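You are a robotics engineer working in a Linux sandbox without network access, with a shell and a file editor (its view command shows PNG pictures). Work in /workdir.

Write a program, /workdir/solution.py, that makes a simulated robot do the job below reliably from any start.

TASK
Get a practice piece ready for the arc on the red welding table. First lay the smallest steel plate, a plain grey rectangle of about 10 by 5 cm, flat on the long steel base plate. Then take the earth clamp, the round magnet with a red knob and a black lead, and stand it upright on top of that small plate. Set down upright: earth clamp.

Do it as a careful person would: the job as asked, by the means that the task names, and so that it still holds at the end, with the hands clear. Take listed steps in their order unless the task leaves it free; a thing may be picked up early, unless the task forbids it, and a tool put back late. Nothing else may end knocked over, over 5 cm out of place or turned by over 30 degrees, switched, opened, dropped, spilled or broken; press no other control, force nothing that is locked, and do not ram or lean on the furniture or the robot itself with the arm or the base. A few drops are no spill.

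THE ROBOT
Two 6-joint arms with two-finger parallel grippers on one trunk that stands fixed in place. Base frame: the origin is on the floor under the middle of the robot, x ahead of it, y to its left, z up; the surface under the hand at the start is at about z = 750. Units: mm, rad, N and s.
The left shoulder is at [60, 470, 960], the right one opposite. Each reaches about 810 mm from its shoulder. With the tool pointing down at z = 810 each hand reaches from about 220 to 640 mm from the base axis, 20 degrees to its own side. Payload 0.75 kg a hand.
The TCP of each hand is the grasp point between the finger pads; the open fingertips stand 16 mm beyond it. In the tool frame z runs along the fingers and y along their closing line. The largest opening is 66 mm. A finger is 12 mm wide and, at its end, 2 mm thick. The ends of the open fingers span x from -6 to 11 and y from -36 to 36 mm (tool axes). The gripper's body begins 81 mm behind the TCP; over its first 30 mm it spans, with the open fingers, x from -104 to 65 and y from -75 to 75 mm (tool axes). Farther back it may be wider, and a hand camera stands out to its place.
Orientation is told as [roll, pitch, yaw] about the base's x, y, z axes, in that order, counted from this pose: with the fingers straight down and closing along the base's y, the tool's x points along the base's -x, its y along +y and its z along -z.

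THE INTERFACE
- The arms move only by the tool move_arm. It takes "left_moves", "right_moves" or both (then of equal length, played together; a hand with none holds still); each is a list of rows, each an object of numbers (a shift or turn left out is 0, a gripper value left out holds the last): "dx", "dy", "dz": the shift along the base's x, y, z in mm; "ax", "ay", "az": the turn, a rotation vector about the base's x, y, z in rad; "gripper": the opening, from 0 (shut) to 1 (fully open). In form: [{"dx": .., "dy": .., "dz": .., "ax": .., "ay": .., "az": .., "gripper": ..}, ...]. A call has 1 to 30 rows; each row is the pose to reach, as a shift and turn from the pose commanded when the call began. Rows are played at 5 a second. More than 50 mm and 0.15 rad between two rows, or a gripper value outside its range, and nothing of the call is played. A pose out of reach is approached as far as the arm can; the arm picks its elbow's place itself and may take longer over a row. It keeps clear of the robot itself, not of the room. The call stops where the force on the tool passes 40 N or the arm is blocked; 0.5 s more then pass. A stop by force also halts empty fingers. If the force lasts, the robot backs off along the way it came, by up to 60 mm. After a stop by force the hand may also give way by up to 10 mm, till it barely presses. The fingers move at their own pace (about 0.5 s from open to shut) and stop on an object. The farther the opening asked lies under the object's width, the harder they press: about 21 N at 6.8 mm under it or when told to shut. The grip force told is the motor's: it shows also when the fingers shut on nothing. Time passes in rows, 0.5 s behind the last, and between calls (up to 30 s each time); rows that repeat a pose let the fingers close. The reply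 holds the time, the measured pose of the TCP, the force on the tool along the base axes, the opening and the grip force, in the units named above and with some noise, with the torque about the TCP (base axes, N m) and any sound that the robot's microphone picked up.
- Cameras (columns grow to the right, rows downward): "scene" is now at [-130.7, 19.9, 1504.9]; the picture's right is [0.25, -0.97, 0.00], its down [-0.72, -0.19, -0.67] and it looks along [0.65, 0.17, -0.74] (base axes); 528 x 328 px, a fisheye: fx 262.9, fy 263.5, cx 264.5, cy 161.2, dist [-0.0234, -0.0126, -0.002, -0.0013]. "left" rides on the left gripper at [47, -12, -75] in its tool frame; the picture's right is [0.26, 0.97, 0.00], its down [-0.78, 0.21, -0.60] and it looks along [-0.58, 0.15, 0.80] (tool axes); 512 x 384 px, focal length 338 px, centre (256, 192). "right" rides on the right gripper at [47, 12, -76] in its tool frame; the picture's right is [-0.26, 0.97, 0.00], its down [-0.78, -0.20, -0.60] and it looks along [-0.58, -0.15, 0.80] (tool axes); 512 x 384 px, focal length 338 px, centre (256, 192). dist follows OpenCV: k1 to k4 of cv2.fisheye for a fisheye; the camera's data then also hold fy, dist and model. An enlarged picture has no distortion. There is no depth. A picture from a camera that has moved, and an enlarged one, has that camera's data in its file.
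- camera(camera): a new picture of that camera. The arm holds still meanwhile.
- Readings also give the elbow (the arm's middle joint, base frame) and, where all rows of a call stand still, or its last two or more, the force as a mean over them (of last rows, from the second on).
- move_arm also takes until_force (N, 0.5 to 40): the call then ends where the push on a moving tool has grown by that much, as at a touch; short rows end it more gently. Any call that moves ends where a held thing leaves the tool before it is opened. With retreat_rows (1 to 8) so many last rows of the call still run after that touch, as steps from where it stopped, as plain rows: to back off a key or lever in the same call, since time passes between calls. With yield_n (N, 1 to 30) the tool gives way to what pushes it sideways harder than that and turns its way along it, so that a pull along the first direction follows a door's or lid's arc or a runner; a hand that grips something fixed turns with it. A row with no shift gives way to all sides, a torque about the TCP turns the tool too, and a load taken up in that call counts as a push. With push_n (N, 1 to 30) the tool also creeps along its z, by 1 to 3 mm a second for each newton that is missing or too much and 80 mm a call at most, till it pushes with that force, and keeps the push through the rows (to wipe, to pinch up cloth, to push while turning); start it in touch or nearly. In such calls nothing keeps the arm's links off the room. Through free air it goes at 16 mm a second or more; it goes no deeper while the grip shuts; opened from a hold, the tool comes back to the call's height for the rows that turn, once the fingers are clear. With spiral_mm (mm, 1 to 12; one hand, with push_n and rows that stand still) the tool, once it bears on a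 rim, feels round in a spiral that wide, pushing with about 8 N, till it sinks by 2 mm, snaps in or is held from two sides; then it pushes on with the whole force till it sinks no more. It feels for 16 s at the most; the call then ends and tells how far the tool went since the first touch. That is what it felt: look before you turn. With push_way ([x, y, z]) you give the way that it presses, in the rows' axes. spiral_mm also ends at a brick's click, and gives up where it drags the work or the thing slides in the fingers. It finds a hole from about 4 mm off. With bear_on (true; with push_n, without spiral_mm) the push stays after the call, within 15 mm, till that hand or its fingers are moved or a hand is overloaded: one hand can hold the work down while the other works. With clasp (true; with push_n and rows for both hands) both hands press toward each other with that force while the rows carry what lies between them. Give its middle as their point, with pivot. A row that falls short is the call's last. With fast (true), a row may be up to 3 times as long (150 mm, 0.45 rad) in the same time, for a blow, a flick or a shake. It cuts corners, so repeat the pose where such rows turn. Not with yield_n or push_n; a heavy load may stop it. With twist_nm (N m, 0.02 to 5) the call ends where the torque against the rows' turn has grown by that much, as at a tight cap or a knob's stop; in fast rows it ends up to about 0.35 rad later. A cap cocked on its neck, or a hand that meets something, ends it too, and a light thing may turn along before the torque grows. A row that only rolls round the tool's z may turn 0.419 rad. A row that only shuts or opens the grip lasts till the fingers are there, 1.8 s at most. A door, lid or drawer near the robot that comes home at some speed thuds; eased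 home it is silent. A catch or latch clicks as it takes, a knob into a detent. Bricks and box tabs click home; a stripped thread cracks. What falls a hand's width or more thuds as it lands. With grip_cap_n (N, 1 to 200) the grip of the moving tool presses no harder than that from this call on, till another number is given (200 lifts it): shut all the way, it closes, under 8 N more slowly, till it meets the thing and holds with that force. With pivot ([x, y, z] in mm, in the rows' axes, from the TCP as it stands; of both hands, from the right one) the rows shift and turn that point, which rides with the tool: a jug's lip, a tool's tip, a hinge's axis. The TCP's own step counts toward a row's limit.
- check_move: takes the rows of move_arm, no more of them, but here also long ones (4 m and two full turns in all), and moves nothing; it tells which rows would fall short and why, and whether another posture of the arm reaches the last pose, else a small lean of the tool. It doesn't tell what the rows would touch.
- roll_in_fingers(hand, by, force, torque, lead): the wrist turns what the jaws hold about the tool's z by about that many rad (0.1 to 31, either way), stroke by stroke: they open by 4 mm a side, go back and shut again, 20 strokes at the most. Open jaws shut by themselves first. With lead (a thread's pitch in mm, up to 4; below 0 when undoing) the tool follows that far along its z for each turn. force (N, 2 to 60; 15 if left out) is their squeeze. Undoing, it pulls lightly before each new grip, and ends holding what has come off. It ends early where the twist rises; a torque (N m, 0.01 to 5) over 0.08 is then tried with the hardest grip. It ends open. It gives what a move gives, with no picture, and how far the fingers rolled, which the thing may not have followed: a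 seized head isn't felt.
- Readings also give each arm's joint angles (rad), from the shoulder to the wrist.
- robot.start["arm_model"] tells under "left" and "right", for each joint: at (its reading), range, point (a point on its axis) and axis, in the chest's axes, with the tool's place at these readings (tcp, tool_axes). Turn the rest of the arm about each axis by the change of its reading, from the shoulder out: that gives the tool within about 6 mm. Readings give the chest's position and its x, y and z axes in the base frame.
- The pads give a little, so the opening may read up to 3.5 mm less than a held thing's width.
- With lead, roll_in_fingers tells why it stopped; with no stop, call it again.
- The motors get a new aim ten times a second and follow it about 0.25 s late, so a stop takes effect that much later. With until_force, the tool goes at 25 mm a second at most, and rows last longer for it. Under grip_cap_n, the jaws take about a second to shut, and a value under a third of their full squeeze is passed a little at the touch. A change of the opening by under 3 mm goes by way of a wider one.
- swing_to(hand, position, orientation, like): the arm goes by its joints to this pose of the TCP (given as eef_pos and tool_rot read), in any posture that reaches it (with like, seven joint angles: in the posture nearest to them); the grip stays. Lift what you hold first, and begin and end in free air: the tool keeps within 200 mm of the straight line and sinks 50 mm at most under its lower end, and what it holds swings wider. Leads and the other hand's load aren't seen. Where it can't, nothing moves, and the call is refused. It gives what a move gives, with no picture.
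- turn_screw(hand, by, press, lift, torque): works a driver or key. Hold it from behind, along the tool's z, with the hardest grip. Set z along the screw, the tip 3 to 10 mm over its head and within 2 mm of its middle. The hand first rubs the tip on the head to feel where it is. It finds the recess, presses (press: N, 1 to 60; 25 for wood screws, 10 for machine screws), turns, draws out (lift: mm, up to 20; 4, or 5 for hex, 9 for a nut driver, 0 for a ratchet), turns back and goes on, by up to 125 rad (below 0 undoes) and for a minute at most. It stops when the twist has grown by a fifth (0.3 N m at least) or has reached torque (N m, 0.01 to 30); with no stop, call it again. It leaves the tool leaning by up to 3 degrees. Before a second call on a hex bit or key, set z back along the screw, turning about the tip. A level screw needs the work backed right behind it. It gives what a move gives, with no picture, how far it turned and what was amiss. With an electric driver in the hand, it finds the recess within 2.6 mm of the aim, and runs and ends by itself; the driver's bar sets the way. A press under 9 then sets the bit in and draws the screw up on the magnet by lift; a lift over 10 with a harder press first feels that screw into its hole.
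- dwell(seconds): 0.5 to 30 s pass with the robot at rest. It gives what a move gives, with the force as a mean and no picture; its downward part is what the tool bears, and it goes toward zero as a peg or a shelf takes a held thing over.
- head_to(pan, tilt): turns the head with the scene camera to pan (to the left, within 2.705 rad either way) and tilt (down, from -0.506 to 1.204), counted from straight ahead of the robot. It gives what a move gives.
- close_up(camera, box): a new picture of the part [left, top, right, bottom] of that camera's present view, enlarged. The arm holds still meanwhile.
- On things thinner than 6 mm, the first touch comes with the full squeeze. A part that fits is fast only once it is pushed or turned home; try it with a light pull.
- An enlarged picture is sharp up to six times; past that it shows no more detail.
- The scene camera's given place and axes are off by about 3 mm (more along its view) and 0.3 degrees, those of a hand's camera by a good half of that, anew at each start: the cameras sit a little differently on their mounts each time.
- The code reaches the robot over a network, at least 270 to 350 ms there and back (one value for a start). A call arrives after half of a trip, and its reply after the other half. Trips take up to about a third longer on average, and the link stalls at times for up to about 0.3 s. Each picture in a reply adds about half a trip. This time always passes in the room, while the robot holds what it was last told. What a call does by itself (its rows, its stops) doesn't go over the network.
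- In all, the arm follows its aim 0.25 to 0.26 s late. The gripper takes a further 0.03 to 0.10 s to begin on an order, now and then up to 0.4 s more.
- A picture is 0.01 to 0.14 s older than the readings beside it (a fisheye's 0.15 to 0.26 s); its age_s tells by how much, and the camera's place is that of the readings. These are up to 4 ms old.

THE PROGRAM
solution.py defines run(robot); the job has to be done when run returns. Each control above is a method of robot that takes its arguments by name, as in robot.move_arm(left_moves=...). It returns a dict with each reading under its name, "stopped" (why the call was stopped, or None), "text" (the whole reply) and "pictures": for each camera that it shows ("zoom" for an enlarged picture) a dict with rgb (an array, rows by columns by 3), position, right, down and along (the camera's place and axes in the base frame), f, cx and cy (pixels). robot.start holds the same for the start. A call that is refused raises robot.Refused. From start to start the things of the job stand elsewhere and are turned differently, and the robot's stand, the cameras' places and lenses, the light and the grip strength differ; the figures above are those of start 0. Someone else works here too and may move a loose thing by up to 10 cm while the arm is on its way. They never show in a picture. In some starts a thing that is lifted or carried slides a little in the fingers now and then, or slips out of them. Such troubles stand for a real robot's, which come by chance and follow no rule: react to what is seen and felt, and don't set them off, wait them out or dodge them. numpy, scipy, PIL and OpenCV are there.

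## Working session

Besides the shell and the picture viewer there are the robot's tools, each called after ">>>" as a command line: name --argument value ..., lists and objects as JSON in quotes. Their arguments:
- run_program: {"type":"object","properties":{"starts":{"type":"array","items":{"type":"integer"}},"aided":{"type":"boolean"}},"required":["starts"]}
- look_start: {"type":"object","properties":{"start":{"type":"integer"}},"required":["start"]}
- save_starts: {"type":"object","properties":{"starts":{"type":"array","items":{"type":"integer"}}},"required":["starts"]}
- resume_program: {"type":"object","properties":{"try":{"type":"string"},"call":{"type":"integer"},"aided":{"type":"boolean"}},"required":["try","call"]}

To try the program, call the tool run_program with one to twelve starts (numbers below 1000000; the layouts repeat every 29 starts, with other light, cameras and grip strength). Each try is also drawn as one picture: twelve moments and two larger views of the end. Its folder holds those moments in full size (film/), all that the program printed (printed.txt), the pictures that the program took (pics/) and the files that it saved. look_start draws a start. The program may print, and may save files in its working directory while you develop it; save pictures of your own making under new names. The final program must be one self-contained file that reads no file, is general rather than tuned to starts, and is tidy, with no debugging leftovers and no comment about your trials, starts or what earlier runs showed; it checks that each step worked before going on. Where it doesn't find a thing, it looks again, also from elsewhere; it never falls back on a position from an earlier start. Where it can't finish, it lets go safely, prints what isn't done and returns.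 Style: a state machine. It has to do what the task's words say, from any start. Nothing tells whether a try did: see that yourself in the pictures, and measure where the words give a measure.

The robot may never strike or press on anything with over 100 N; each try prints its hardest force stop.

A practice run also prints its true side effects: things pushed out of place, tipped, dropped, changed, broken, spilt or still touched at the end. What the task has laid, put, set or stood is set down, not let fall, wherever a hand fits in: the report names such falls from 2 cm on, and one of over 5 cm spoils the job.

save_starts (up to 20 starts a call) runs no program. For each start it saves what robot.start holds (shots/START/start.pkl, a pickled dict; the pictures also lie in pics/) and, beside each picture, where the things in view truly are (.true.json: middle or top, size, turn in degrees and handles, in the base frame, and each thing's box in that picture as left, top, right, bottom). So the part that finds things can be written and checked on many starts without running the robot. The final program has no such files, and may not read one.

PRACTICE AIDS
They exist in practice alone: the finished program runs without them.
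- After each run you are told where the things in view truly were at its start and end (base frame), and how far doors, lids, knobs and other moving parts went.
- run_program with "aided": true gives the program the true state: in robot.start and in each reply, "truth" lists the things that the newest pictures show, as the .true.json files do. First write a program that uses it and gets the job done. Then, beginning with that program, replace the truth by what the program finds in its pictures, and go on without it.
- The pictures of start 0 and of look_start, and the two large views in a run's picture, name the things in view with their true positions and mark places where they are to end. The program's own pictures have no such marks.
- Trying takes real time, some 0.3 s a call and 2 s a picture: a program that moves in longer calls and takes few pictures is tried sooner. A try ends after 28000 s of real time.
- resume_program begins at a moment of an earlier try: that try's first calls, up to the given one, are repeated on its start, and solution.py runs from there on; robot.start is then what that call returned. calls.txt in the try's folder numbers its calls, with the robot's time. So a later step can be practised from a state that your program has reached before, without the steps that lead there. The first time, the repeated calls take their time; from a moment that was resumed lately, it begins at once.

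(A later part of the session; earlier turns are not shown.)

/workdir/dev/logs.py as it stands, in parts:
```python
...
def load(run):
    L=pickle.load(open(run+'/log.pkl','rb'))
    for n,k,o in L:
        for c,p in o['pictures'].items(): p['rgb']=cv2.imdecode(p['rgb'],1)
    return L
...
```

View /workdir/dev/a.png

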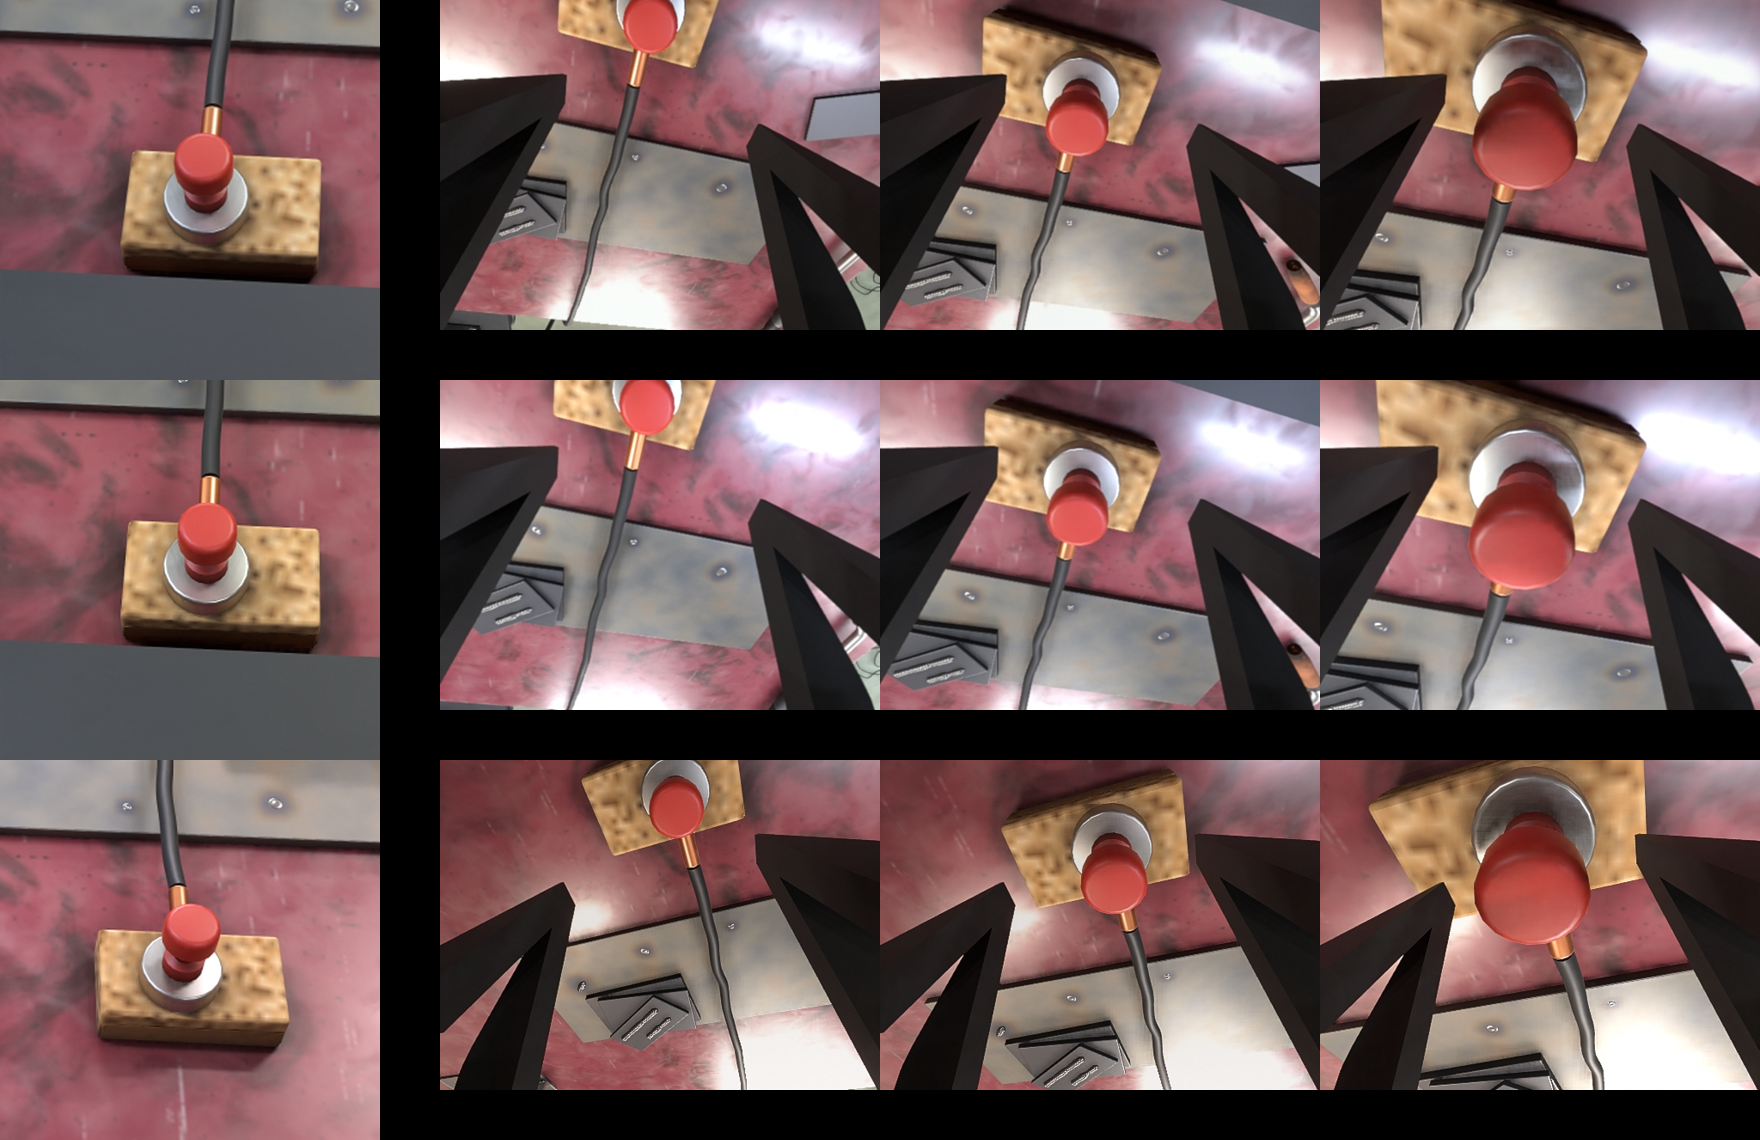

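View /workdir/dev/b.png

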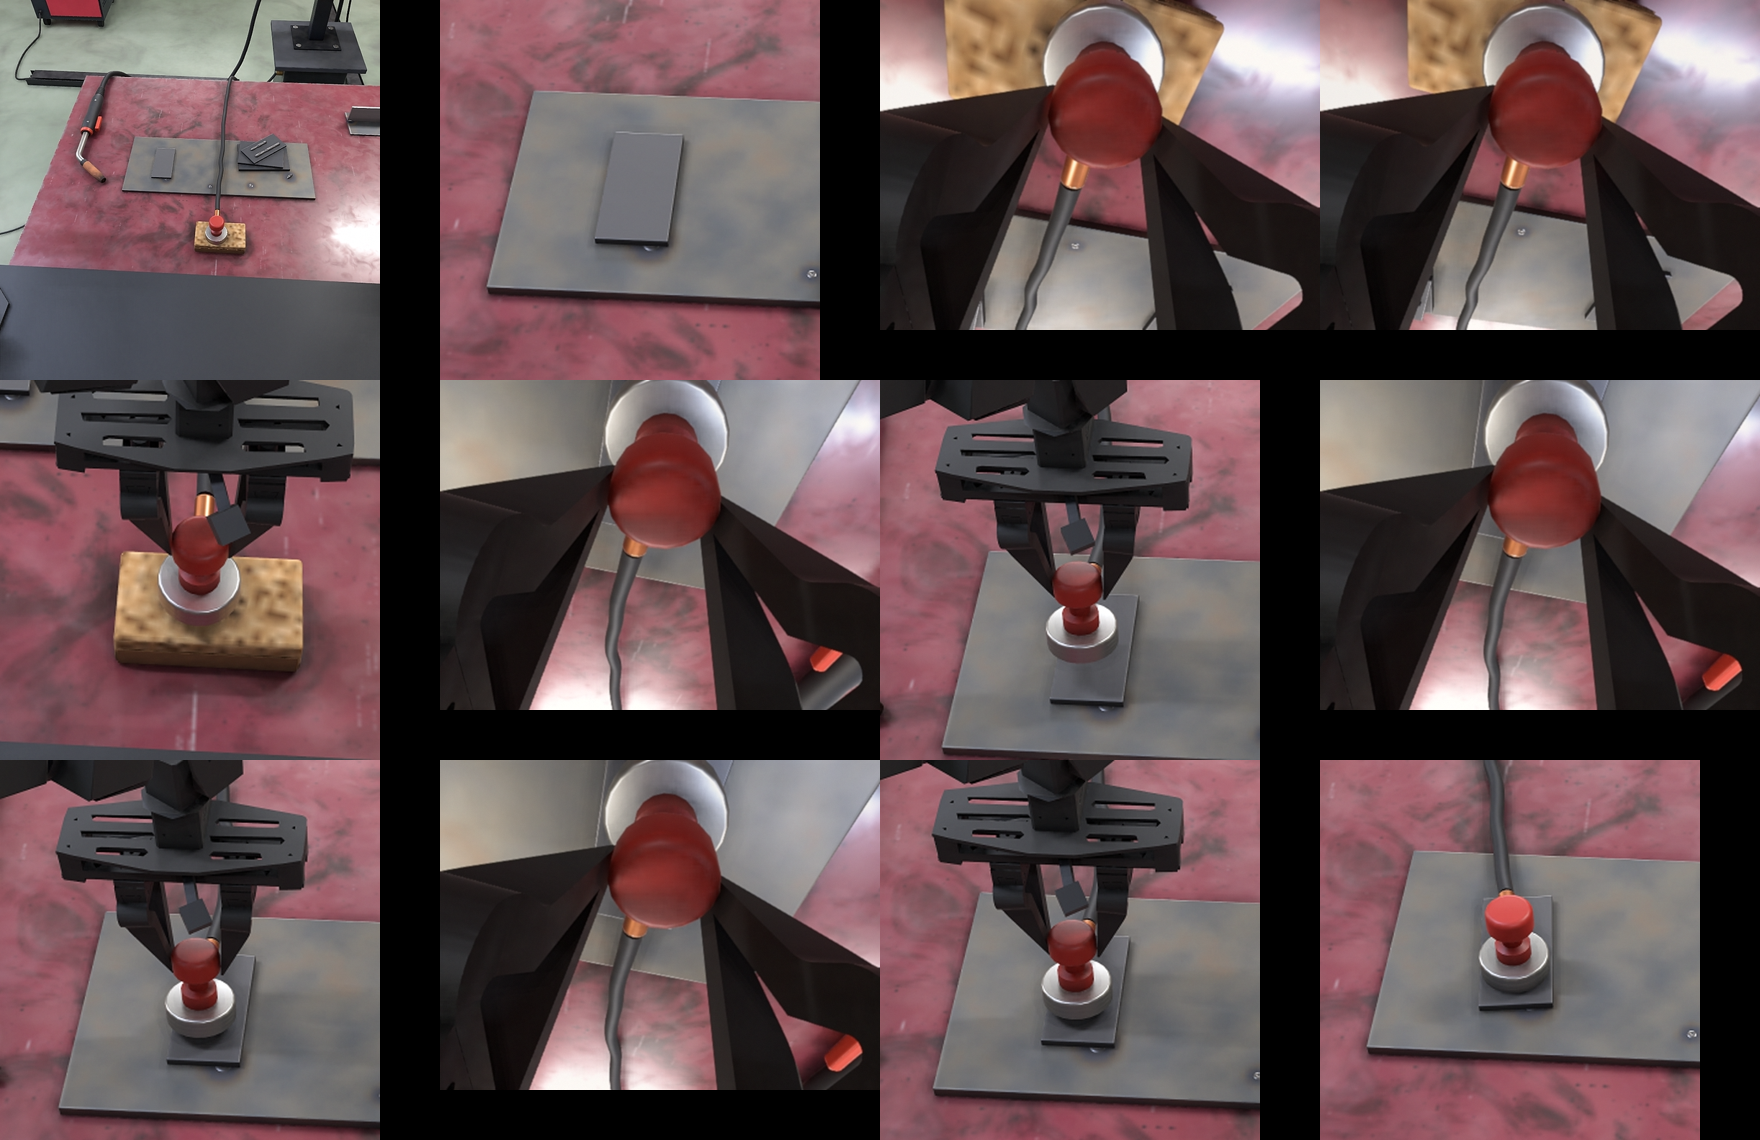

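```bash
cd /workdir; cat dev/tab.py; python3 dev/tab.py; python3 - <<'E'
import pickle,numpy as np
s=pickle.load(open('/workdir/shots/0/start.pkl','rb'))
np.set_printoptions(precision=3,suppress=True)
for k,v in s['arm_model']['left'].items(): print(k,np.array(v).tolist())
print(s.keys())
E
```

```text
import json,pickle,numpy as np
from PIL import Image
for s in range(29):
    d=pickle.load(open(f'shots/{s}/start.pkl','rb'))
    T={}
    for c in ['scene','left','right']:
        for t in json.load(open(f'shots/{s}/pics/000_{c}.true.json'))['things']: T[t['name']]=t
    print(s,d['left_eef_pos'],d['right_eef_pos'],d['head pan, tilt'],d['chest position'], d['pictures']['scene']['position'])
    for n,t in T.items():
        if 'size' in t and n not in('gas nozzle',): print('    ',n,t['centre'],t['size'],t['yaw'],t['tilt'],t['foot_top_z'])
for k in range(4):
    ims=[np.array(Image.open(f'shots/{s}/pics/000_scene.png').convert('RGB')) if s<29 else np.zeros((328,528,3),np.uint8) for s in range(9*k,9*k+9)]
    Image.fromarray(np.vstack([np.hstack(ims[i*3:i*3+3]) for i in range(3)])).save(f'dev/m{k}.png')
0 [441.5, 247.1, 966.8] [335.6, -113.3, 1041.7] [0.255, 0.838] [0.0, -0.0, 960.0] [-130.7   19.9 1504.9]
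     steel coupon [347.0, 149.0, 753.0] [100.0, 50.0, 6.0] -21.0 0 [750.0, 756.0]
     steel base plate [517.0, 9.0, 754.0] [470.0, 185.0, 8.0] -90.0 0 [750.0, 758.0]
     magnetic earth clamp [309.0, 9.0, 808.0] [48.0, 74.0, 56.0] -90.0 1 [780.0, 836.0]
     sanding block [301.0, 0.0, 765.0] [110.0, 62.0, 30.0] -90.0 0 [750.0, 780.0]
     welding torch [626.0, 340.0, 765.0] [230.0, 37.0, 289.0] -40.0 95 [726.0, 803.0]
     thin test plate [552.0, -98.0, 769.0] [115.0, 80.0, 6.0] -95.0 0 [766.0, 772.0]
     thick test plate [548.0, -103.0, 762.0] [130.0, 90.0, 8.0] -87.0 0 [758.0, 766.0]
     welded test plate [568.0, -105.0, 774.0] [110.0, 55.0, 5.0] -52.0 0 [772.0, 777.0]
1 [439.6, 243.8, 942.2] [402.2, -111.9, 958.7] [-0.387, 0.948] [-0.1, -0.0, 959.9] [-139.5  -27.4 1496.6]
     steel coupon [341.0, 145.0, 753.0] [100.0, 50.0, 6.0] 88.0 0 [750.0, 756.0]
     steel base plate [567.0, 9.0, 754.0] [470.0, 185.0, 8.0] -90.0 0 [750.0, 758.0]
     magnetic earth clamp [359.0, 9.0, 808.0] [48.0, 74.0, 56.0] -90.0 1 [780.0, 836.0]
     sanding block [351.0, 0.0, 765.0] [110.0, 62.0, 30.0] -90.0 0 [750.0, 780.0]
     thin test plate [602.0, -98.0, 769.0] [115.0, 80.0, 6.0] -95.0 0 [766.0, 772.0]
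     thick test plate [598.0, -103.0, 762.0] [130.0, 90.0, 8.0] -87.0 0 [758.0, 766.0]
     welded test plate [618.0, -105.0, 774.0] [110.0, 55.0, 5.0] -52.0 0 [772.0, 777.0]
     welding torch [676.0, 340.0, 765.0] [230.0, 37.0, 289.0] -40.0 95 [726.0, 803.0]
2 [474.9, 291.3, 940.8] [283.5, -61.9, 1022.5] [-0.414, 0.705] [-0.2, -0.0, 959.9] [-129.4  -34.1 1515.6]
     steel coupon [257.0, 139.0, 753.0] [100.0, 50.0, 6.0] 96.0 0 [750.0, 756.0]
     steel base plate [517.0, 9.0, 754.0] [470.0, 185.0, 8.0] -90.0 0 [750.0, 758.0]
     magnetic earth clamp [309.0, 9.0, 808.0] [48.0, 74.0, 56.0] -90.0 1 [780.0, 836.0]
     sanding block [301.0, 0.0, 765.0] [110.0, 62.0, 30.0] -90.0 0 [750.0, 780.0]
     welding torch [626.0, 340.0, 765.0] [230.0, 37.0, 289.0] -40.0 95 [726.0, 803.0]
     thin test plate [552.0, -98.0, 769.0] [115.0, 80.0, 6.0] -95.0 0 [766.0, 772.0]
     thick test plate [548.0, -103.0, 762.0] [130.0, 90.0, 8.0] -87.0 0 [758.0, 766.0]
     welded test plate [568.0, -105.0, 774.0] [110.0, 55.0, 5.0] -52.0 0 [772.0, 777.0]
3 [360.8, 210.7, 1024.4] [340.1, -98.8, 1024.8] [0.372, 1.059] [-0.1, -0.0, 960.0] [-145.6   23.9 1488.8]
     steel coupon [276.0, 158.0, 753.0] [100.0, 50.0, 6.0] 112.0 0 [750.0, 756.0]
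     steel base plate [567.0, -41.0, 754.0] [470.0, 185.0, 8.0] -90.0 0 [750.0, 758.0]
     magnetic earth clamp [359.0, -41.0, 808.0] [48.0, 74.0, 56.0] -90.0 1 [780.0, 836.0]
     sanding block [351.0, -50.0, 765.0] [110.0, 62.0, 30.0] -90.0 0 [750.0, 780.0]
     thin test plate [602.0, -148.0, 769.0] [115.0, 80.0, 6.0] -95.0 0 [766.0, 772.0]
     thick test plate [598.0, -153.0, 762.0] [130.0, 90.0, 8.0] -87.0 0 [758.0, 766.0]
     welded test plate [618.0, -155.0, 774.0] [110.0, 55.0, 5.0] -52.0 0 [772.0, 777.0]
     welding torch [676.0, 290.0, 765.0] [230.0, 37.0, 289.0] -40.0 95 [726.0, 803.0]
4 [372.7, 188.7, 941.8] [337.3, -107.9, 990.3] [0.059, 1.086] [-0.0, 0.0, 960.0] [-143.     3.8 1487.1]
     steel coupon [399.0, 148.0, 753.0] [100.0, 50.0, 6.0] 178.0 0 [750.0, 756.0]
     steel base plate [567.0, -41.0, 754.0] [470.0, 185.0, 8.0] -90.0 0 [750.0, 758.0]
     magnetic earth clamp [359.0, -41.0, 808.0] [48.0, 74.0, 56.0] -90.0 1 [780.0, 836.0]
     sanding block [351.0, -50.0, 765.0] [110.0, 62.0, 30.0] -90.0 0 [750.0, 780.0]
     thin test plate [602.0, -148.0, 769.0] [115.0, 80.0, 6.0] -95.0 0 [766.0, 772.0]
     thick test plate [598.0, -153.0, 762.0] [130.0, 90.0, 8.0] -87.0 0 [758.0, 766.0]
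     welded test plate [618.0, -155.0, 774.0] [110.0, 55.0, 5.0] -52.0 0 [772.0, 777.0]
     welding torch [676.0, 290.0, 765.0] [230.0, 37.0, 289.0] -40.0 95 [726.0, 803.0]
5 [288.6, 339.9, 1046.9] [289.1, -13.6, 989.3] [0.515, 0.646] [-0.1, 0.0, 959.9] [-131.3   42.8 1520.7]
     steel coupon [292.0, 289.0, 753.0] [100.0, 50.0, 6.0] -68.0 0 [750.0, 756.0]
     steel base plate [467.0, 59.0, 754.0] [470.0, 185.0, 8.0] -90.0 0 [750.0, 758.0]
     magnetic earth clamp [259.0, 59.0, 808.0] [48.0, 74.0, 56.0] -90.0 1 [780.0, 836.0]
     sanding block [251.0, 50.0, 765.0] [110.0, 62.0, 30.0] -90.0 0 [750.0, 780.0]
     thin test plate [502.0, -48.0, 769.0] [115.0, 80.0, 6.0] -95.0 0 [766.0, 772.0]
     thick test plate [498.0, -53.0, 762.0] [130.0, 90.0, 8.0] -87.0 0 [758.0, 766.0]
     welded test plate [518.0, -55.0, 774.0] [110.0, 55.0, 5.0] -52.0 0 [772.0, 777.0]
     welding torch [576.0, 390.0, 765.0] [230.0, 37.0, 289.0] -40.0 95 [726.0, 803.0]
6 [371.4, 325.1, 1007.4] [350.1, -50.5, 963.9] [-0.047, 1.068] [-0.1, 0.0, 960.0] [-141.8   -3.1 1488.2]
     steel coupon [334.0, 241.0, 753.0] [100.0, 50.0, 6.0] 58.0 0 [750.0, 756.0]
     steel base plate [517.0, 9.0, 754.0] [470.0, 185.0, 8.0] -90.0 0 [750.0, 758.0]
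     magnetic earth clamp [309.0, 9.0, 808.0] [48.0, 74.0, 56.0] -90.0 1 [780.0, 836.0]
     sanding block [301.0, 0.0, 765.0] [110.0, 62.0, 30.0] -90.0 0 [750.0, 780.0]
     thin test plate [552.0, -98.0, 769.0] [115.0, 80.0, 6.0] -95.0 0 [766.0, 772.0]
     thick test plate [548.0, -103.0, 762.0] [130.0, 90.0, 8.0] -87.0 0 [758.0, 766.0]
     welded test plate [568.0, -105.0, 774.0] [110.0, 55.0, 5.0] -52.0 0 [772.0, 777.0]
     welding torch [626.0, 340.0, 765.0] [230.0, 37.0, 289.0] -40.0 95 [726.0, 803.0]
7 [358.9, 215.5, 986.5] [341.4, -93.1, 997.9] [0.035, 0.571] [-0.1, 0.1, 960.1] [-117.8    3.  1527.4]
     steel coupon [293.0, 121.0, 753.0] [100.0, 50.0, 6.0] -178.0 0 [750.0, 756.0]
     steel base plate [467.0, 9.0, 754.0] [470.0, 185.0, 8.0] -90.0 0 [750.0, 758.0]
     magnetic earth clamp [259.0, 9.0, 808.0] [48.0, 74.0, 56.0] -90.0 1 [780.0, 836.0]
     sanding block [251.0, 0.0, 765.0] [110.0, 62.0, 30.0] -90.0 0 [750.0, 780.0]
     thin test plate [502.0, -98.0, 769.0] [115.0, 80.0, 6.0] -95.0 0 [766.0, 772.0]
     thick test plate [498.0, -103.0, 762.0] [130.0, 90.0, 8.0] -87.0 0 [758.0, 766.0]
     welded test plate [518.0, -105.0, 774.0] [110.0, 55.0, 5.0] -52.0 0 [772.0, 777.0]
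     welding torch [576.0, 340.0, 765.0] [230.0, 37.0, 289.0] -40.0 95 [726.0, 803.0]
8 [348.5, 231.0, 980.0] [327.0, -136.4, 1030.5] [0.124, 1.152] [-0.2, -0.1, 960.0] [-148.     7.4 1482.9]
     steel coupon [297.0, 177.0, 753.0] [100.0, 50.0, 6.0] 8.0 0 [750.0, 756.0]
     steel base plate [517.0, -41.0, 754.0] [470.0, 185.0, 8.0] -90.0 0 [750.0, 758.0]
     magnetic earth clamp [309.0, -41.0, 808.0] [48.0, 74.0, 56.0] -90.0 1 [780.0, 836.0]
     sanding block [301.0, -50.0, 765.0] [110.0, 62.0, 30.0] -90.0 0 [750.0, 780.0]
     thin test plate [552.0, -148.0, 769.0] [115.0, 80.0, 6.0] -95.0 0 [766.0, 772.0]
     thick test plate [548.0, -153.0, 762.0] [130.0, 90.0, 8.0] -87.0 0 [758.0, 766.0]
     welded test plate [568.0, -155.0, 774.0] [110.0, 55.0, 5.0] -52.0 0 [772.0, 777.0]
     welding torch [626.0, 290.0, 765.0] [230.0, 37.0, 289.0] -40.0 95 [726.0, 803.0]
9 [391.6, 145.7, 957.3] [331.5, -123.4, 1012.9] [0.271, 0.92] [0.0, -0.1, 959.9] [-135.3   19.9 1498.5]
     steel coupon [360.0, 94.0, 753.0] [100.0, 50.0, 6.0] 58.0 0 [750.0, 756.0]
     steel base plate [517.0, -41.0, 754.0] [470.0, 185.0, 8.0] -90.0 0 [750.0, 758.0]
     magnetic earth clamp [309.0, -41.0, 808.0] [48.0, 74.0, 56.0] -90.0 1 [780.0, 836.0]
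     sanding block [301.0, -50.0, 765.0] [110.0, 62.0, 30.0] -90.0 0 [750.0, 780.0]
     thin test plate [552.0, -148.0, 769.0] [115.0, 80.0, 6.0] -95.0 0 [766.0, 772.0]
     thick test plate [548.0, -153.0, 762.0] [130.0, 90.0, 8.0] -87.0 0 [758.0, 766.0]
     welded test plate [568.0, -155.0, 774.0] [110.0, 55.0, 5.0] -52.0 0 [772.0, 777.0]
     welding torch [626.0, 290.0, 765.0] [230.0, 37.0, 289.0] -40.0 95 [726.0, 803.0]
10 [326.3, 137.0, 1010.2] [325.1, -140.0, 1024.6] [-0.234, 0.878] [-0.1, 0.1, 960.0] [-132.3  -17.8 1501.8]
     steel coupon [296.0, 169.0, 753.0] [100.0, 50.0, 6.0] 174.0 0 [750.0, 756.0]
     steel base plate [517.0, -41.0, 754.0] [470.0, 185.0, 8.0] -90.0 0 [750.0, 758.0]
     magnetic earth clamp [309.0, -41.0, 808.0] [48.0, 74.0, 56.0] -90.0 1 [780.0, 836.0]
     sanding block [301.0, -50.0, 765.0] [110.0, 62.0, 30.0] -90.0 0 [750.0, 780.0]
     thin test plate [552.0, -148.0, 769.0] [115.0, 80.0, 6.0] -95.0 0 [766.0, 772.0]
     thick test plate [548.0, -153.0, 762.0] [130.0, 90.0, 8.0] -87.0 0 [758.0, 766.0]
     welded test plate [568.0, -155.0, 774.0] [110.0, 55.0, 5.0] -52.0 0 [772.0, 777.0]
     welding torch [626.0, 290.0, 765.0] [230.0, 37.0, 289.0] -40.0 95 [726.0, 803.0]
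11 [408.8, 408.5, 968.2] [350.0, -50.0, 957.5] [-0.126, 0.726] [-0.1, 0.1, 960.0] [-123.8  -10.5 1513.9]
     steel coupon [243.0, 280.0, 753.0] [100.0, 50.0, 6.0] 60.0 0 [750.0, 756.0]
     steel base plate [467.0, 9.0, 754.0] [470.0, 185.0, 8.0] -90.0 0 [750.0, 758.0]
     magnetic earth clamp [259.0, 9.0, 808.0] [48.0, 74.0, 56.0] -90.0 1 [780.0, 836.0]
     sanding block [251.0, 0.0, 765.0] [110.0, 62.0, 30.0] -90.0 0 [750.0, 780.0]
     thin test plate [502.0, -98.0, 769.0] [115.0, 80.0, 6.0] -95.0 0 [766.0, 772.0]
     thick test plate [498.0, -103.0, 762.0] [130.0, 90.0, 8.0] -87.0 0 [758.0, 766.0]
     welded test plate [518.0, -105.0, 774.0] [110.0, 55.0, 5.0] -52.0 0 [772.0, 777.0]
     welding torch [576.0, 340.0, 765.0] [230.0, 37.0, 289.0] -40.0 95 [726.0, 803.0]
12 [402.1, 193.2, 940.2] [334.5, -115.7, 1017.0] [-0.482, 1.136] [-0.1, -0.2, 960.0] [-153.4  -28.1 1483.9]
     steel coupon [307.0, 216.0, 753.0] [100.0, 50.0, 6.0] -97.0 0 [750.0, 756.0]
     steel base plate [517.0, -41.0, 754.0] [470.0, 185.0, 8.0] -90.0 0 [750.0, 758.0]
     magnetic earth clamp [309.0, -41.0, 808.0] [48.0, 74.0, 56.0] -90.0 1 [780.0, 836.0]
     sanding block [301.0, -50.0, 765.0] [110.0, 62.0, 30.0] -90.0 0 [750.0, 780.0]
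     thin test plate [552.0, -148.0, 769.0] [115.0, 80.0, 6.0] -95.0 0 [766.0, 772.0]
     thick test plate [548.0, -153.0, 762.0] [130.0, 90.0, 8.0] -87.0 0 [758.0, 766.0]
     welding torch [626.0, 290.0, 765.0] [230.0, 37.0, 289.0] -40.0 95 [726.0, 803.0]
     welded test plate [568.0, -155.0, 774.0] [110.0, 55.0, 5.0] -52.0 0 [772.0, 777.0]
13 [404.0, 371.6, 978.7] [287.9, -33.3, 1004.6] [0.278, 0.881] [0.1, -0.0, 959.8] [-133.4   20.9 1501.4]
     steel coupon [270.0, 213.0, 753.0] [100.0, 50.0, 6.0] 107.0 0 [750.0, 756.0]
     steel base plate [517.0, 59.0, 754.0] [470.0, 185.0, 8.0] -90.0 0 [750.0, 758.0]
     magnetic earth clamp [309.0, 59.0, 808.0] [48.0, 74.0, 56.0] -90.0 1 [780.0, 836.0]
     sanding block [301.0, 50.0, 765.0] [110.0, 62.0, 30.0] -90.0 0 [750.0, 780.0]
     welding torch [626.0, 390.0, 765.0] [230.0, 37.0, 289.0] -40.0 95 [726.0, 803.0]
     thin test plate [552.0, -48.0, 769.0] [115.0, 80.0, 6.0] -95.0 0 [766.0, 772.0]
     thick test plate [548.0, -53.0, 762.0] [130.0, 90.0, 8.0] -87.0 0 [758.0, 766.0]
     welded test plate [568.0, -55.0, 774.0] [110.0, 55.0, 5.0] -52.0 0 [772.0, 777.0]
14 [351.1, 227.5, 1033.7] [336.2, -110.3, 1041.9] [0.536, 1.201] [-0.0, -0.1, 960.0] [-158.9   28.5 1480.2]
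     steel coupon [271.0, 241.0, 753.0] [100.0, 50.0, 6.0] -13.0 0 [750.0, 756.0]
     steel base plate [467.0, -41.0, 754.0] [470.0, 185.0, 8.0] -90.0 0 [750.0, 758.0]
     magnetic earth clamp [259.0, -41.0, 808.0] [48.0, 74.0, 56.0] -90.0 1 [780.0, 836.0]
     sanding block [251.0, -50.0, 765.0] [110.0, 62.0, 30.0] -90.0 0 [750.0, 780.0]
     thin test plate [502.0, -148.0, 769.0] [115.0, 80.0, 6.0] -95.0 0 [766.0, 772.0]
     thick test plate [498.0, -153.0, 762.0] [130.0, 90.0, 8.0] -87.0 0 [758.0, 766.0]
     welded test plate [518.0, -155.0, 774.0] [110.0, 55.0, 5.0] -52.0 0 [772.0, 777.0]
     welding torch [576.0, 290.0, 765.0] [230.0, 37.0, 289.0] -40.0 95 [726.0, 803.0]
15 [447.7, 248.3, 958.6] [283.5, -60.4, 938.8] [0.51, 0.609] [-0.1, 0.1, 960.0] [-130.1   43.  1524. ]
     steel coupon [365.0, 163.0, 753.0] [100.0, 50.0, 6.0] 76.0 0 [750.0, 756.0]
     steel base plate [567.0, 9.0, 754.0] [470.0, 185.0, 8.0] -90.0 0 [750.0, 758.0]
     magnetic earth clamp [359.0, 9.0, 808.0] [48.0, 74.0, 56.0] -90.0 1 [780.0, 836.0]
     sanding block [351.0, 0.0, 765.0] [110.0, 62.0, 30.0] -90.0 0 [750.0, 780.0]
     welding torch [676.0, 340.0, 765.0] [230.0, 37.0, 289.0] -40.0 95 [726.0, 803.0]
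     thin test plate [602.0, -98.0, 769.0] [115.0, 80.0, 6.0] -95.0 0 [766.0, 772.0]
     thick test plate [598.0, -103.0, 762.0] [130.0, 90.0, 8.0] -87.0 0 [758.0, 766.0]
     welded test plate [618.0, -105.0, 774.0] [110.0, 55.0, 5.0] -52.0 0 [772.0, 777.0]
16 [408.4, 89.8, 956.0] [374.9, -184.1, 949.5] [-0.265, 1.201] [0.0, -0.0, 960.0] [-153.1  -14.7 1480.2]
     steel coupon [298.0, 113.0, 753.0] [100.0, 50.0, 6.0] 76.0 0 [750.0, 756.0]
     steel base plate [567.0, -141.0, 754.0] [470.0, 185.0, 8.0] -90.0 0 [750.0, 758.0]
     magnetic earth clamp [359.0, -141.0, 808.0] [48.0, 74.0, 56.0] -90.0 1 [780.0, 836.0]
     sanding block [351.0, -150.0, 765.0] [110.0, 62.0, 30.0] -90.0 0 [750.0, 780.0]
     thin test plate [602.0, -248.0, 769.0] [115.0, 80.0, 6.0] -95.0 0 [766.0, 772.0]
     thick test plate [598.0, -253.0, 762.0] [130.0, 90.0, 8.0] -87.0 0 [758.0, 766.0]
     welded test plate [618.0, -255.0, 774.0] [110.0, 55.0, 5.0] -52.0 0 [772.0, 777.0]
     welding torch [676.0, 190.0, 765.0] [230.0, 37.0, 289.0] -40.0 95 [726.0, 803.0]
17 [355.0, 267.7, 1026.3] [350.6, -44.4, 964.7] [0.188, 0.937] [-0.1, 0.1, 959.8] [-134.8   13.8 1497.3]
     steel coupon [239.0, 254.0, 753.0] [100.0, 50.0, 6.0] 44.0 0 [750.0, 756.0]
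     steel base plate [517.0, 9.0, 754.0] [470.0, 185.0, 8.0] -90.0 0 [750.0, 758.0]
     magnetic earth clamp [309.0, 9.0, 808.0] [48.0, 74.0, 56.0] -90.0 1 [780.0, 836.0]
     sanding block [301.0, 0.0, 765.0] [110.0, 62.0, 30.0] -90.0 0 [750.0, 780.0]
     thin test plate [552.0, -98.0, 769.0] [115.0, 80.0, 6.0] -95.0 0 [766.0, 772.0]
     thick test plate [548.0, -103.0, 762.0] [130.0, 90.0, 8.0] -87.0 0 [758.0, 766.0]
     welded test plate [568.0, -105.0, 774.0] [110.0, 55.0, 5.0] -52.0 0 [772.0, 777.0]
     welding torch [626.0, 340.0, 765.0] [230.0, 37.0, 289.0] -40.0 95 [726.0, 803.0]
18 [390.3, 382.9, 941.5] [287.5, 29.3, 936.1] [0.578, 0.757] [-0.1, -0.0, 960.0] [-137.9   45.1 1511.3]
     steel coupon [249.0, 314.0, 753.0] [100.0, 50.0, 6.0] 106.0 0 [750.0, 756.0]
     steel base plate [467.0, 59.0, 754.0] [470.0, 185.0, 8.0] -90.0 0 [750.0, 758.0]
     magnetic earth clamp [259.0, 59.0, 808.0] [48.0, 74.0, 56.0] -90.0 1 [780.0, 836.0]
     sanding block [251.0, 50.0, 765.0] [110.0, 62.0, 30.0] -90.0 0 [750.0, 780.0]
     thin test plate [502.0, -48.0, 769.0] [115.0, 80.0, 6.0] -95.0 0 [766.0, 772.0]
     welding torch [576.0, 390.0, 765.0] [230.0, 37.0, 289.0] -40.0 95 [726.0, 803.0]
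     thick test plate [498.0, -53.0, 762.0] [130.0, 90.0, 8.0] -87.0 0 [758.0, 766.0]
     welded test plate [518.0, -55.0, 774.0] [110.0, 55.0, 5.0] -52.0 0 [772.0, 777.0]
19 [451.0, 327.4, 956.3] [404.3, -102.7, 959.9] [0.499, 1.021] [0.0, 0.1, 960.0] [-147.    32.7 1491.3]
     steel coupon [353.0, 155.0, 753.0] [100.0, 50.0, 6.0] 175.0 0 [750.0, 756.0]
     steel base plate [517.0, 59.0, 754.0] [470.0, 185.0, 8.0] -90.0 0 [750.0, 758.0]
     magnetic earth clamp [309.0, 59.0, 808.0] [48.0, 74.0, 56.0] -90.0 1 [780.0, 836.0]
     thin test plate [552.0, -48.0, 769.0] [115.0, 80.0, 6.0] -95.0 0 [766.0, 772.0]
     thick test plate [548.0, -53.0, 762.0] [130.0, 90.0, 8.0] -87.0 0 [758.0, 766.0]
     welded test plate [568.0, -55.0, 774.0] [110.0, 55.0, 5.0] -52.0 0 [772.0, 777.0]
     sanding block [301.0, 50.0, 765.0] [110.0, 62.0, 30.0] -90.0 0 [750.0, 780.0]
     welding torch [626.0, 390.0, 765.0] [230.0, 37.0, 289.0] -40.0 95 [726.0, 803.0]
20 [408.7, 295.0, 1003.2] [286.3, -39.7, 957.3] [0.422, 0.78] [-0.0, -0.1, 960.0] [-132.6   33.5 1509.4]
     steel coupon [364.0, 253.0, 753.0] [100.0, 50.0, 6.0] -88.0 0 [750.0, 756.0]
     steel base plate [517.0, 59.0, 754.0] [470.0, 185.0, 8.0] -90.0 0 [750.0, 758.0]
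     magnetic earth clamp [309.0, 59.0, 808.0] [48.0, 74.0, 56.0] -90.0 1 [780.0, 836.0]
     sanding block [301.0, 50.0, 765.0] [110.0, 62.0, 30.0] -90.0 0 [750.0, 780.0]
     thin test plate [552.0, -48.0, 769.0] [115.0, 80.0, 6.0] -95.0 0 [766.0, 772.0]
     thick test plate [548.0, -53.0, 762.0] [130.0, 90.0, 8.0] -87.0 0 [758.0, 766.0]
     welded test plate [568.0, -55.0, 774.0] [110.0, 55.0, 5.0] -52.0 0 [772.0, 777.0]
     welding torch [626.0, 390.0, 765.0] [230.0, 37.0, 289.0] -40.0 95 [726.0, 803.0]
21 [415.9, 263.8, 1042.8] [400.3, -119.3, 968.1] [-0.447, 1.012] [-0.0, 0.0, 959.8] [-144.9  -29.8 1491.9]
     steel coupon [285.0, 175.0, 753.0] [100.0, 50.0, 6.0] -147.0 0 [750.0, 756.0]
     steel base plate [467.0, 9.0, 754.0] [470.0, 185.0, 8.0] -90.0 0 [750.0, 758.0]
     magnetic earth clamp [259.0, 9.0, 808.0] [48.0, 74.0, 56.0] -90.0 1 [780.0, 836.0]
     thin test plate [502.0, -98.0, 769.0] [115.0, 80.0, 6.0] -95.0 0 [766.0, 772.0]
     welded test plate [518.0, -105.0, 774.0] [110.0, 55.0, 5.0] -52.0 0 [772.0, 777.0]
     thick test plate [498.0, -103.0, 762.0] [130.0, 90.0, 8.0] -87.0 0 [758.0, 766.0]
     sanding block [251.0, 0.0, 765.0] [110.0, 62.0, 30.0] -90.0 0 [750.0, 780.0]
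     welding torch [576.0, 340.0, 765.0] [230.0, 37.0, 289.0] -40.0 95 [726.0, 803.0]
22 [459.2, 301.0, 1005.4] [347.7, -64.3, 987.6] [-0.021, 0.55] [-0.1, -0.1, 959.9] [-117.2   -1.9 1529.4]
     steel coupon [335.0, 175.0, 753.0] [100.0, 50.0, 6.0] -108.0 0 [750.0, 756.0]
     steel base plate [567.0, 9.0, 754.0] [470.0, 185.0, 8.0] -90.0 0 [750.0, 758.0]
     magnetic earth clamp [359.0, 9.0, 808.0] [48.0, 74.0, 56.0] -90.0 1 [780.0, 836.0]
     sanding block [351.0, 0.0, 765.0] [110.0, 62.0, 30.0] -90.0 0 [750.0, 780.0]
     thin test plate [602.0, -98.0, 769.0] [115.0, 80.0, 6.0] -95.0 0 [766.0, 772.0]
     thick test plate [598.0, -103.0, 762.0] [130.0, 90.0, 8.0] -87.0 0 [758.0, 766.0]
     welded test plate [618.0, -105.0, 774.0] [110.0, 55.0, 5.0] -52.0 0 [772.0, 777.0]
     welding torch [676.0, 340.0, 765.0] [230.0, 37.0, 289.0] -40.0 95 [726.0, 803.0]
23 [368.4, 198.3, 957.8] [337.2, -108.2, 1002.3] [0.489, 0.874] [-0.0, -0.0, 960.1] [-139.1   36.1 1501.9]
     steel coupon [292.0, 155.0, 753.0] [100.0, 50.0, 6.0] 84.0 0 [750.0, 756.0]
     steel base plate [517.0, 9.0, 754.0] [470.0, 185.0, 8.0] -90.0 0 [750.0, 758.0]
     magnetic earth clamp [309.0, 9.0, 808.0] [48.0, 74.0, 56.0] -90.0 1 [780.0, 836.0]
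     sanding block [301.0, 0.0, 765.0] [110.0, 62.0, 30.0] -90.0 0 [750.0, 780.0]
     thin test plate [552.0, -98.0, 769.0] [115.0, 80.0, 6.0] -95.0 0 [766.0, 772.0]
     thick test plate [548.0, -103.0, 762.0] [130.0, 90.0, 8.0] -87.0 0 [758.0, 766.0]
     welded test plate [568.0, -105.0, 774.0] [110.0, 55.0, 5.0] -52.0 0 [772.0, 777.0]
     welding torch [626.0, 340.0, 765.0] [230.0, 37.0, 289.0] -40.0 95 [726.0, 803.0]
24 [410.0, 251.7, 968.8] [399.8, -121.7, 939.5] [0.031, 1.098] [0.0, 0.0, 960.0] [-143.8    2.  1486.2]
     steel coupon [288.0, 203.0, 753.0] [100.0, 50.0, 6.0] -72.0 0 [750.0, 756.0]
     steel base plate [517.0, 9.0, 754.0] [470.0, 185.0, 8.0] -90.0 0 [750.0, 758.0]
     magnetic earth clamp [309.0, 9.0, 808.0] [48.0, 74.0, 56.0] -90.0 1 [780.0, 836.0]
     thin test plate [552.0, -98.0, 769.0] [115.0, 80.0, 6.0] -95.0 0 [766.0, 772.0]
     thick test plate [548.0, -103.0, 762.0] [130.0, 90.0, 8.0] -87.0 0 [758.0, 766.0]
     sanding block [301.0, 0.0, 765.0] [110.0, 62.0, 30.0] -90.0 0 [750.0, 780.0]
     welded test plate [568.0, -105.0, 774.0] [110.0, 55.0, 5.0] -52.0 0 [772.0, 777.0]
     welding torch [626.0, 340.0, 765.0] [230.0, 37.0, 289.0] -40.0 95 [726.0, 803.0]
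25 [440.6, 347.2, 994.0] [285.9, -48.6, 1041.3] [0.08, 1.047] [-0.0, 0.2, 959.9] [-140.5    5.4 1489.5]
     steel coupon [337.0, 186.0, 753.0] [100.0, 50.0, 6.0] -91.0 0 [750.0, 756.0]
     steel base plate [517.0, 59.0, 754.0] [470.0, 185.0, 8.0] -90.0 0 [750.0, 758.0]
     magnetic earth clamp [309.0, 59.0, 808.0] [48.0, 74.0, 56.0] -90.0 1 [780.0, 836.0]
     sanding block [301.0, 50.0, 765.0] [110.0, 62.0, 30.0] -90.0 0 [750.0, 780.0]
     welding torch [626.0, 390.0, 765.0] [230.0, 37.0, 289.0] -40.0 95 [726.0, 803.0]
     thin test plate [552.0, -48.0, 769.0] [115.0, 80.0, 6.0] -95.0 0 [766.0, 772.0]
     thick test plate [548.0, -53.0, 762.0] [130.0, 90.0, 8.0] -87.0 0 [758.0, 766.0]
     welded test plate [568.0, -55.0, 774.0] [110.0, 55.0, 5.0] -52.0 0 [772.0, 777.0]
26 [430.8, 292.6, 1030.4] [282.2, -65.1, 1029.8] [0.042, 1.096] [-0.0, 0.1, 959.9] [-143.6    2.7 1486.4]
     steel coupon [256.0, 223.0, 753.0] [100.0, 50.0, 6.0] 169.0 0 [750.0, 756.0]
     steel base plate [517.0, 9.0, 754.0] [470.0, 185.0, 8.0] -90.0 0 [750.0, 758.0]
     magnetic earth clamp [309.0, 9.0, 808.0] [48.0, 74.0, 56.0] -90.0 1 [780.0, 836.0]
     sanding block [301.0, 0.0, 765.0] [110.0, 62.0, 30.0] -90.0 0 [750.0, 780.0]
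     welding torch [626.0, 340.0, 765.0] [230.0, 37.0, 289.0] -40.0 95 [726.0, 803.0]
     thin test plate [552.0, -98.0, 769.0] [115.0, 80.0, 6.0] -95.0 0 [766.0, 772.0]
     thick test plate [548.0, -103.0, 762.0] [130.0, 90.0, 8.0] -87.0 0 [758.0, 766.0]
     welded test plate [568.0, -105.0, 774.0] [110.0, 55.0, 5.0] -52.0 0 [772.0, 777.0]
27 [315.8, 160.4, 1031.0] [338.7, -102.6, 999.7] [0.101, 0.974] [0.1, 0.0, 960.2] [-136.1    7.2 1494.6]
     steel coupon [327.0, 194.0, 753.0] [100.0, 50.0, 6.0] 165.0 0 [750.0, 756.0]
     steel base plate [567.0, -41.0, 754.0] [470.0, 185.0, 8.0] -90.0 0 [750.0, 758.0]
     magnetic earth clamp [359.0, -41.0, 808.0] [48.0, 74.0, 56.0] -90.0 1 [780.0, 836.0]
     sanding block [351.0, -50.0, 765.0] [110.0, 62.0, 30.0] -90.0 0 [750.0, 780.0]
     thin test plate [602.0, -148.0, 769.0] [115.0, 80.0, 6.0] -95.0 0 [766.0, 772.0]
     thick test plate [598.0, -153.0, 762.0] [130.0, 90.0, 8.0] -87.0 0 [758.0, 766.0]
     welded test plate [618.0, -155.0, 774.0] [110.0, 55.0, 5.0] -52.0 0 [772.0, 777.0]
28 [380.6, 172.1, 943.9] [377.9, -179.1, 970.2] [0.216, 0.773] [-0.1, 0.1, 959.9] [-127.    17.6 1510. ]
     steel coupon [337.0, 157.0, 753.0] [100.0, 50.0, 6.0] 68.0 0 [750.0, 756.0]
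     steel base plate [567.0, -41.0, 754.0] [470.0, 185.0, 8.0] -90.0 0 [750.0, 758.0]
     magnetic earth clamp [359.0, -41.0, 808.0] [48.0, 74.0, 56.0] -90.0 1 [780.0, 836.0]
     sanding block [351.0, -50.0, 765.0] [110.0, 62.0, 30.0] -90.0 0 [750.0, 780.0]
     thin test plate [602.0, -148.0, 769.0] [115.0, 80.0, 6.0] -95.0 0 [766.0, 772.0]
     thick test plate [598.0, -153.0, 762.0] [130.0, 90.0, 8.0] -87.0 0 [758.0, 766.0]
     welded test plate [618.0, -155.0, 774.0] [110.0, 55.0, 5.0] -52.0 0 [772.0, 777.0]
     welding torch [676.0, 290.0, 765.0] [230.0, 37.0, 289.0] -40.0 95 [726.0, 803.0]
at [0.52883, 0.31852, 0.0, 1.45299, 0.00087, 1.38405, 0.52587]
range [[-3.05433, 3.05433], [-1.81514, 1.22173], [0.0, 0.0], [0.03491, 3.10669], [-3.05433, 3.05433], [-1.8326, 2.19911], [-3.05433, 3.05433]]
point [[60.0, 470.0, -48.0], [60.0, 470.0, 0.0], [60.0, 470.0, 0.0], [189.9, 394.1, 266.3], [359.2, 295.2, 226.4], [443.8, 245.8, 206.5], [442.5, 246.4, 101.8]]
axis [[0.0, 0.0, -1.0], [0.5045, 0.8634, 0.0], [0.0, 0.0, 0.0], [0.5045, 0.8634, 0.0], [-0.8461, 0.4944, 0.1993], [0.5043, 0.8635, -0.0008], [0.0123, -0.0062, 0.9999]]
slides [False, False, False, False, False, False, False]
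tcp [441.4, 247.0, 6.8]
tool_axes [[-0.9999, 0.0019, 0.0115], [0.002, 1.0, 0.0062], [-0.0115, 0.0062, -0.9999]]
dict_keys(['stopped', 'text', 't', 'left_eef_pos', 'left_tool_rot', 'left_force', 'left_wrist_torque', 'left_gripper_width', 'left_grip_force', 'left_joint angles', 'left_elbow', 'right_eef_pos', 'right_tool_rot', 'right_force', 'right_wrist_torque', 'right_gripper_width', 'right_grip_force', 'right_joint angles', 'right_elbow', 'chest position', 'chest axes', 'head pan, tilt', 'pictures', 'arm_model'])
```

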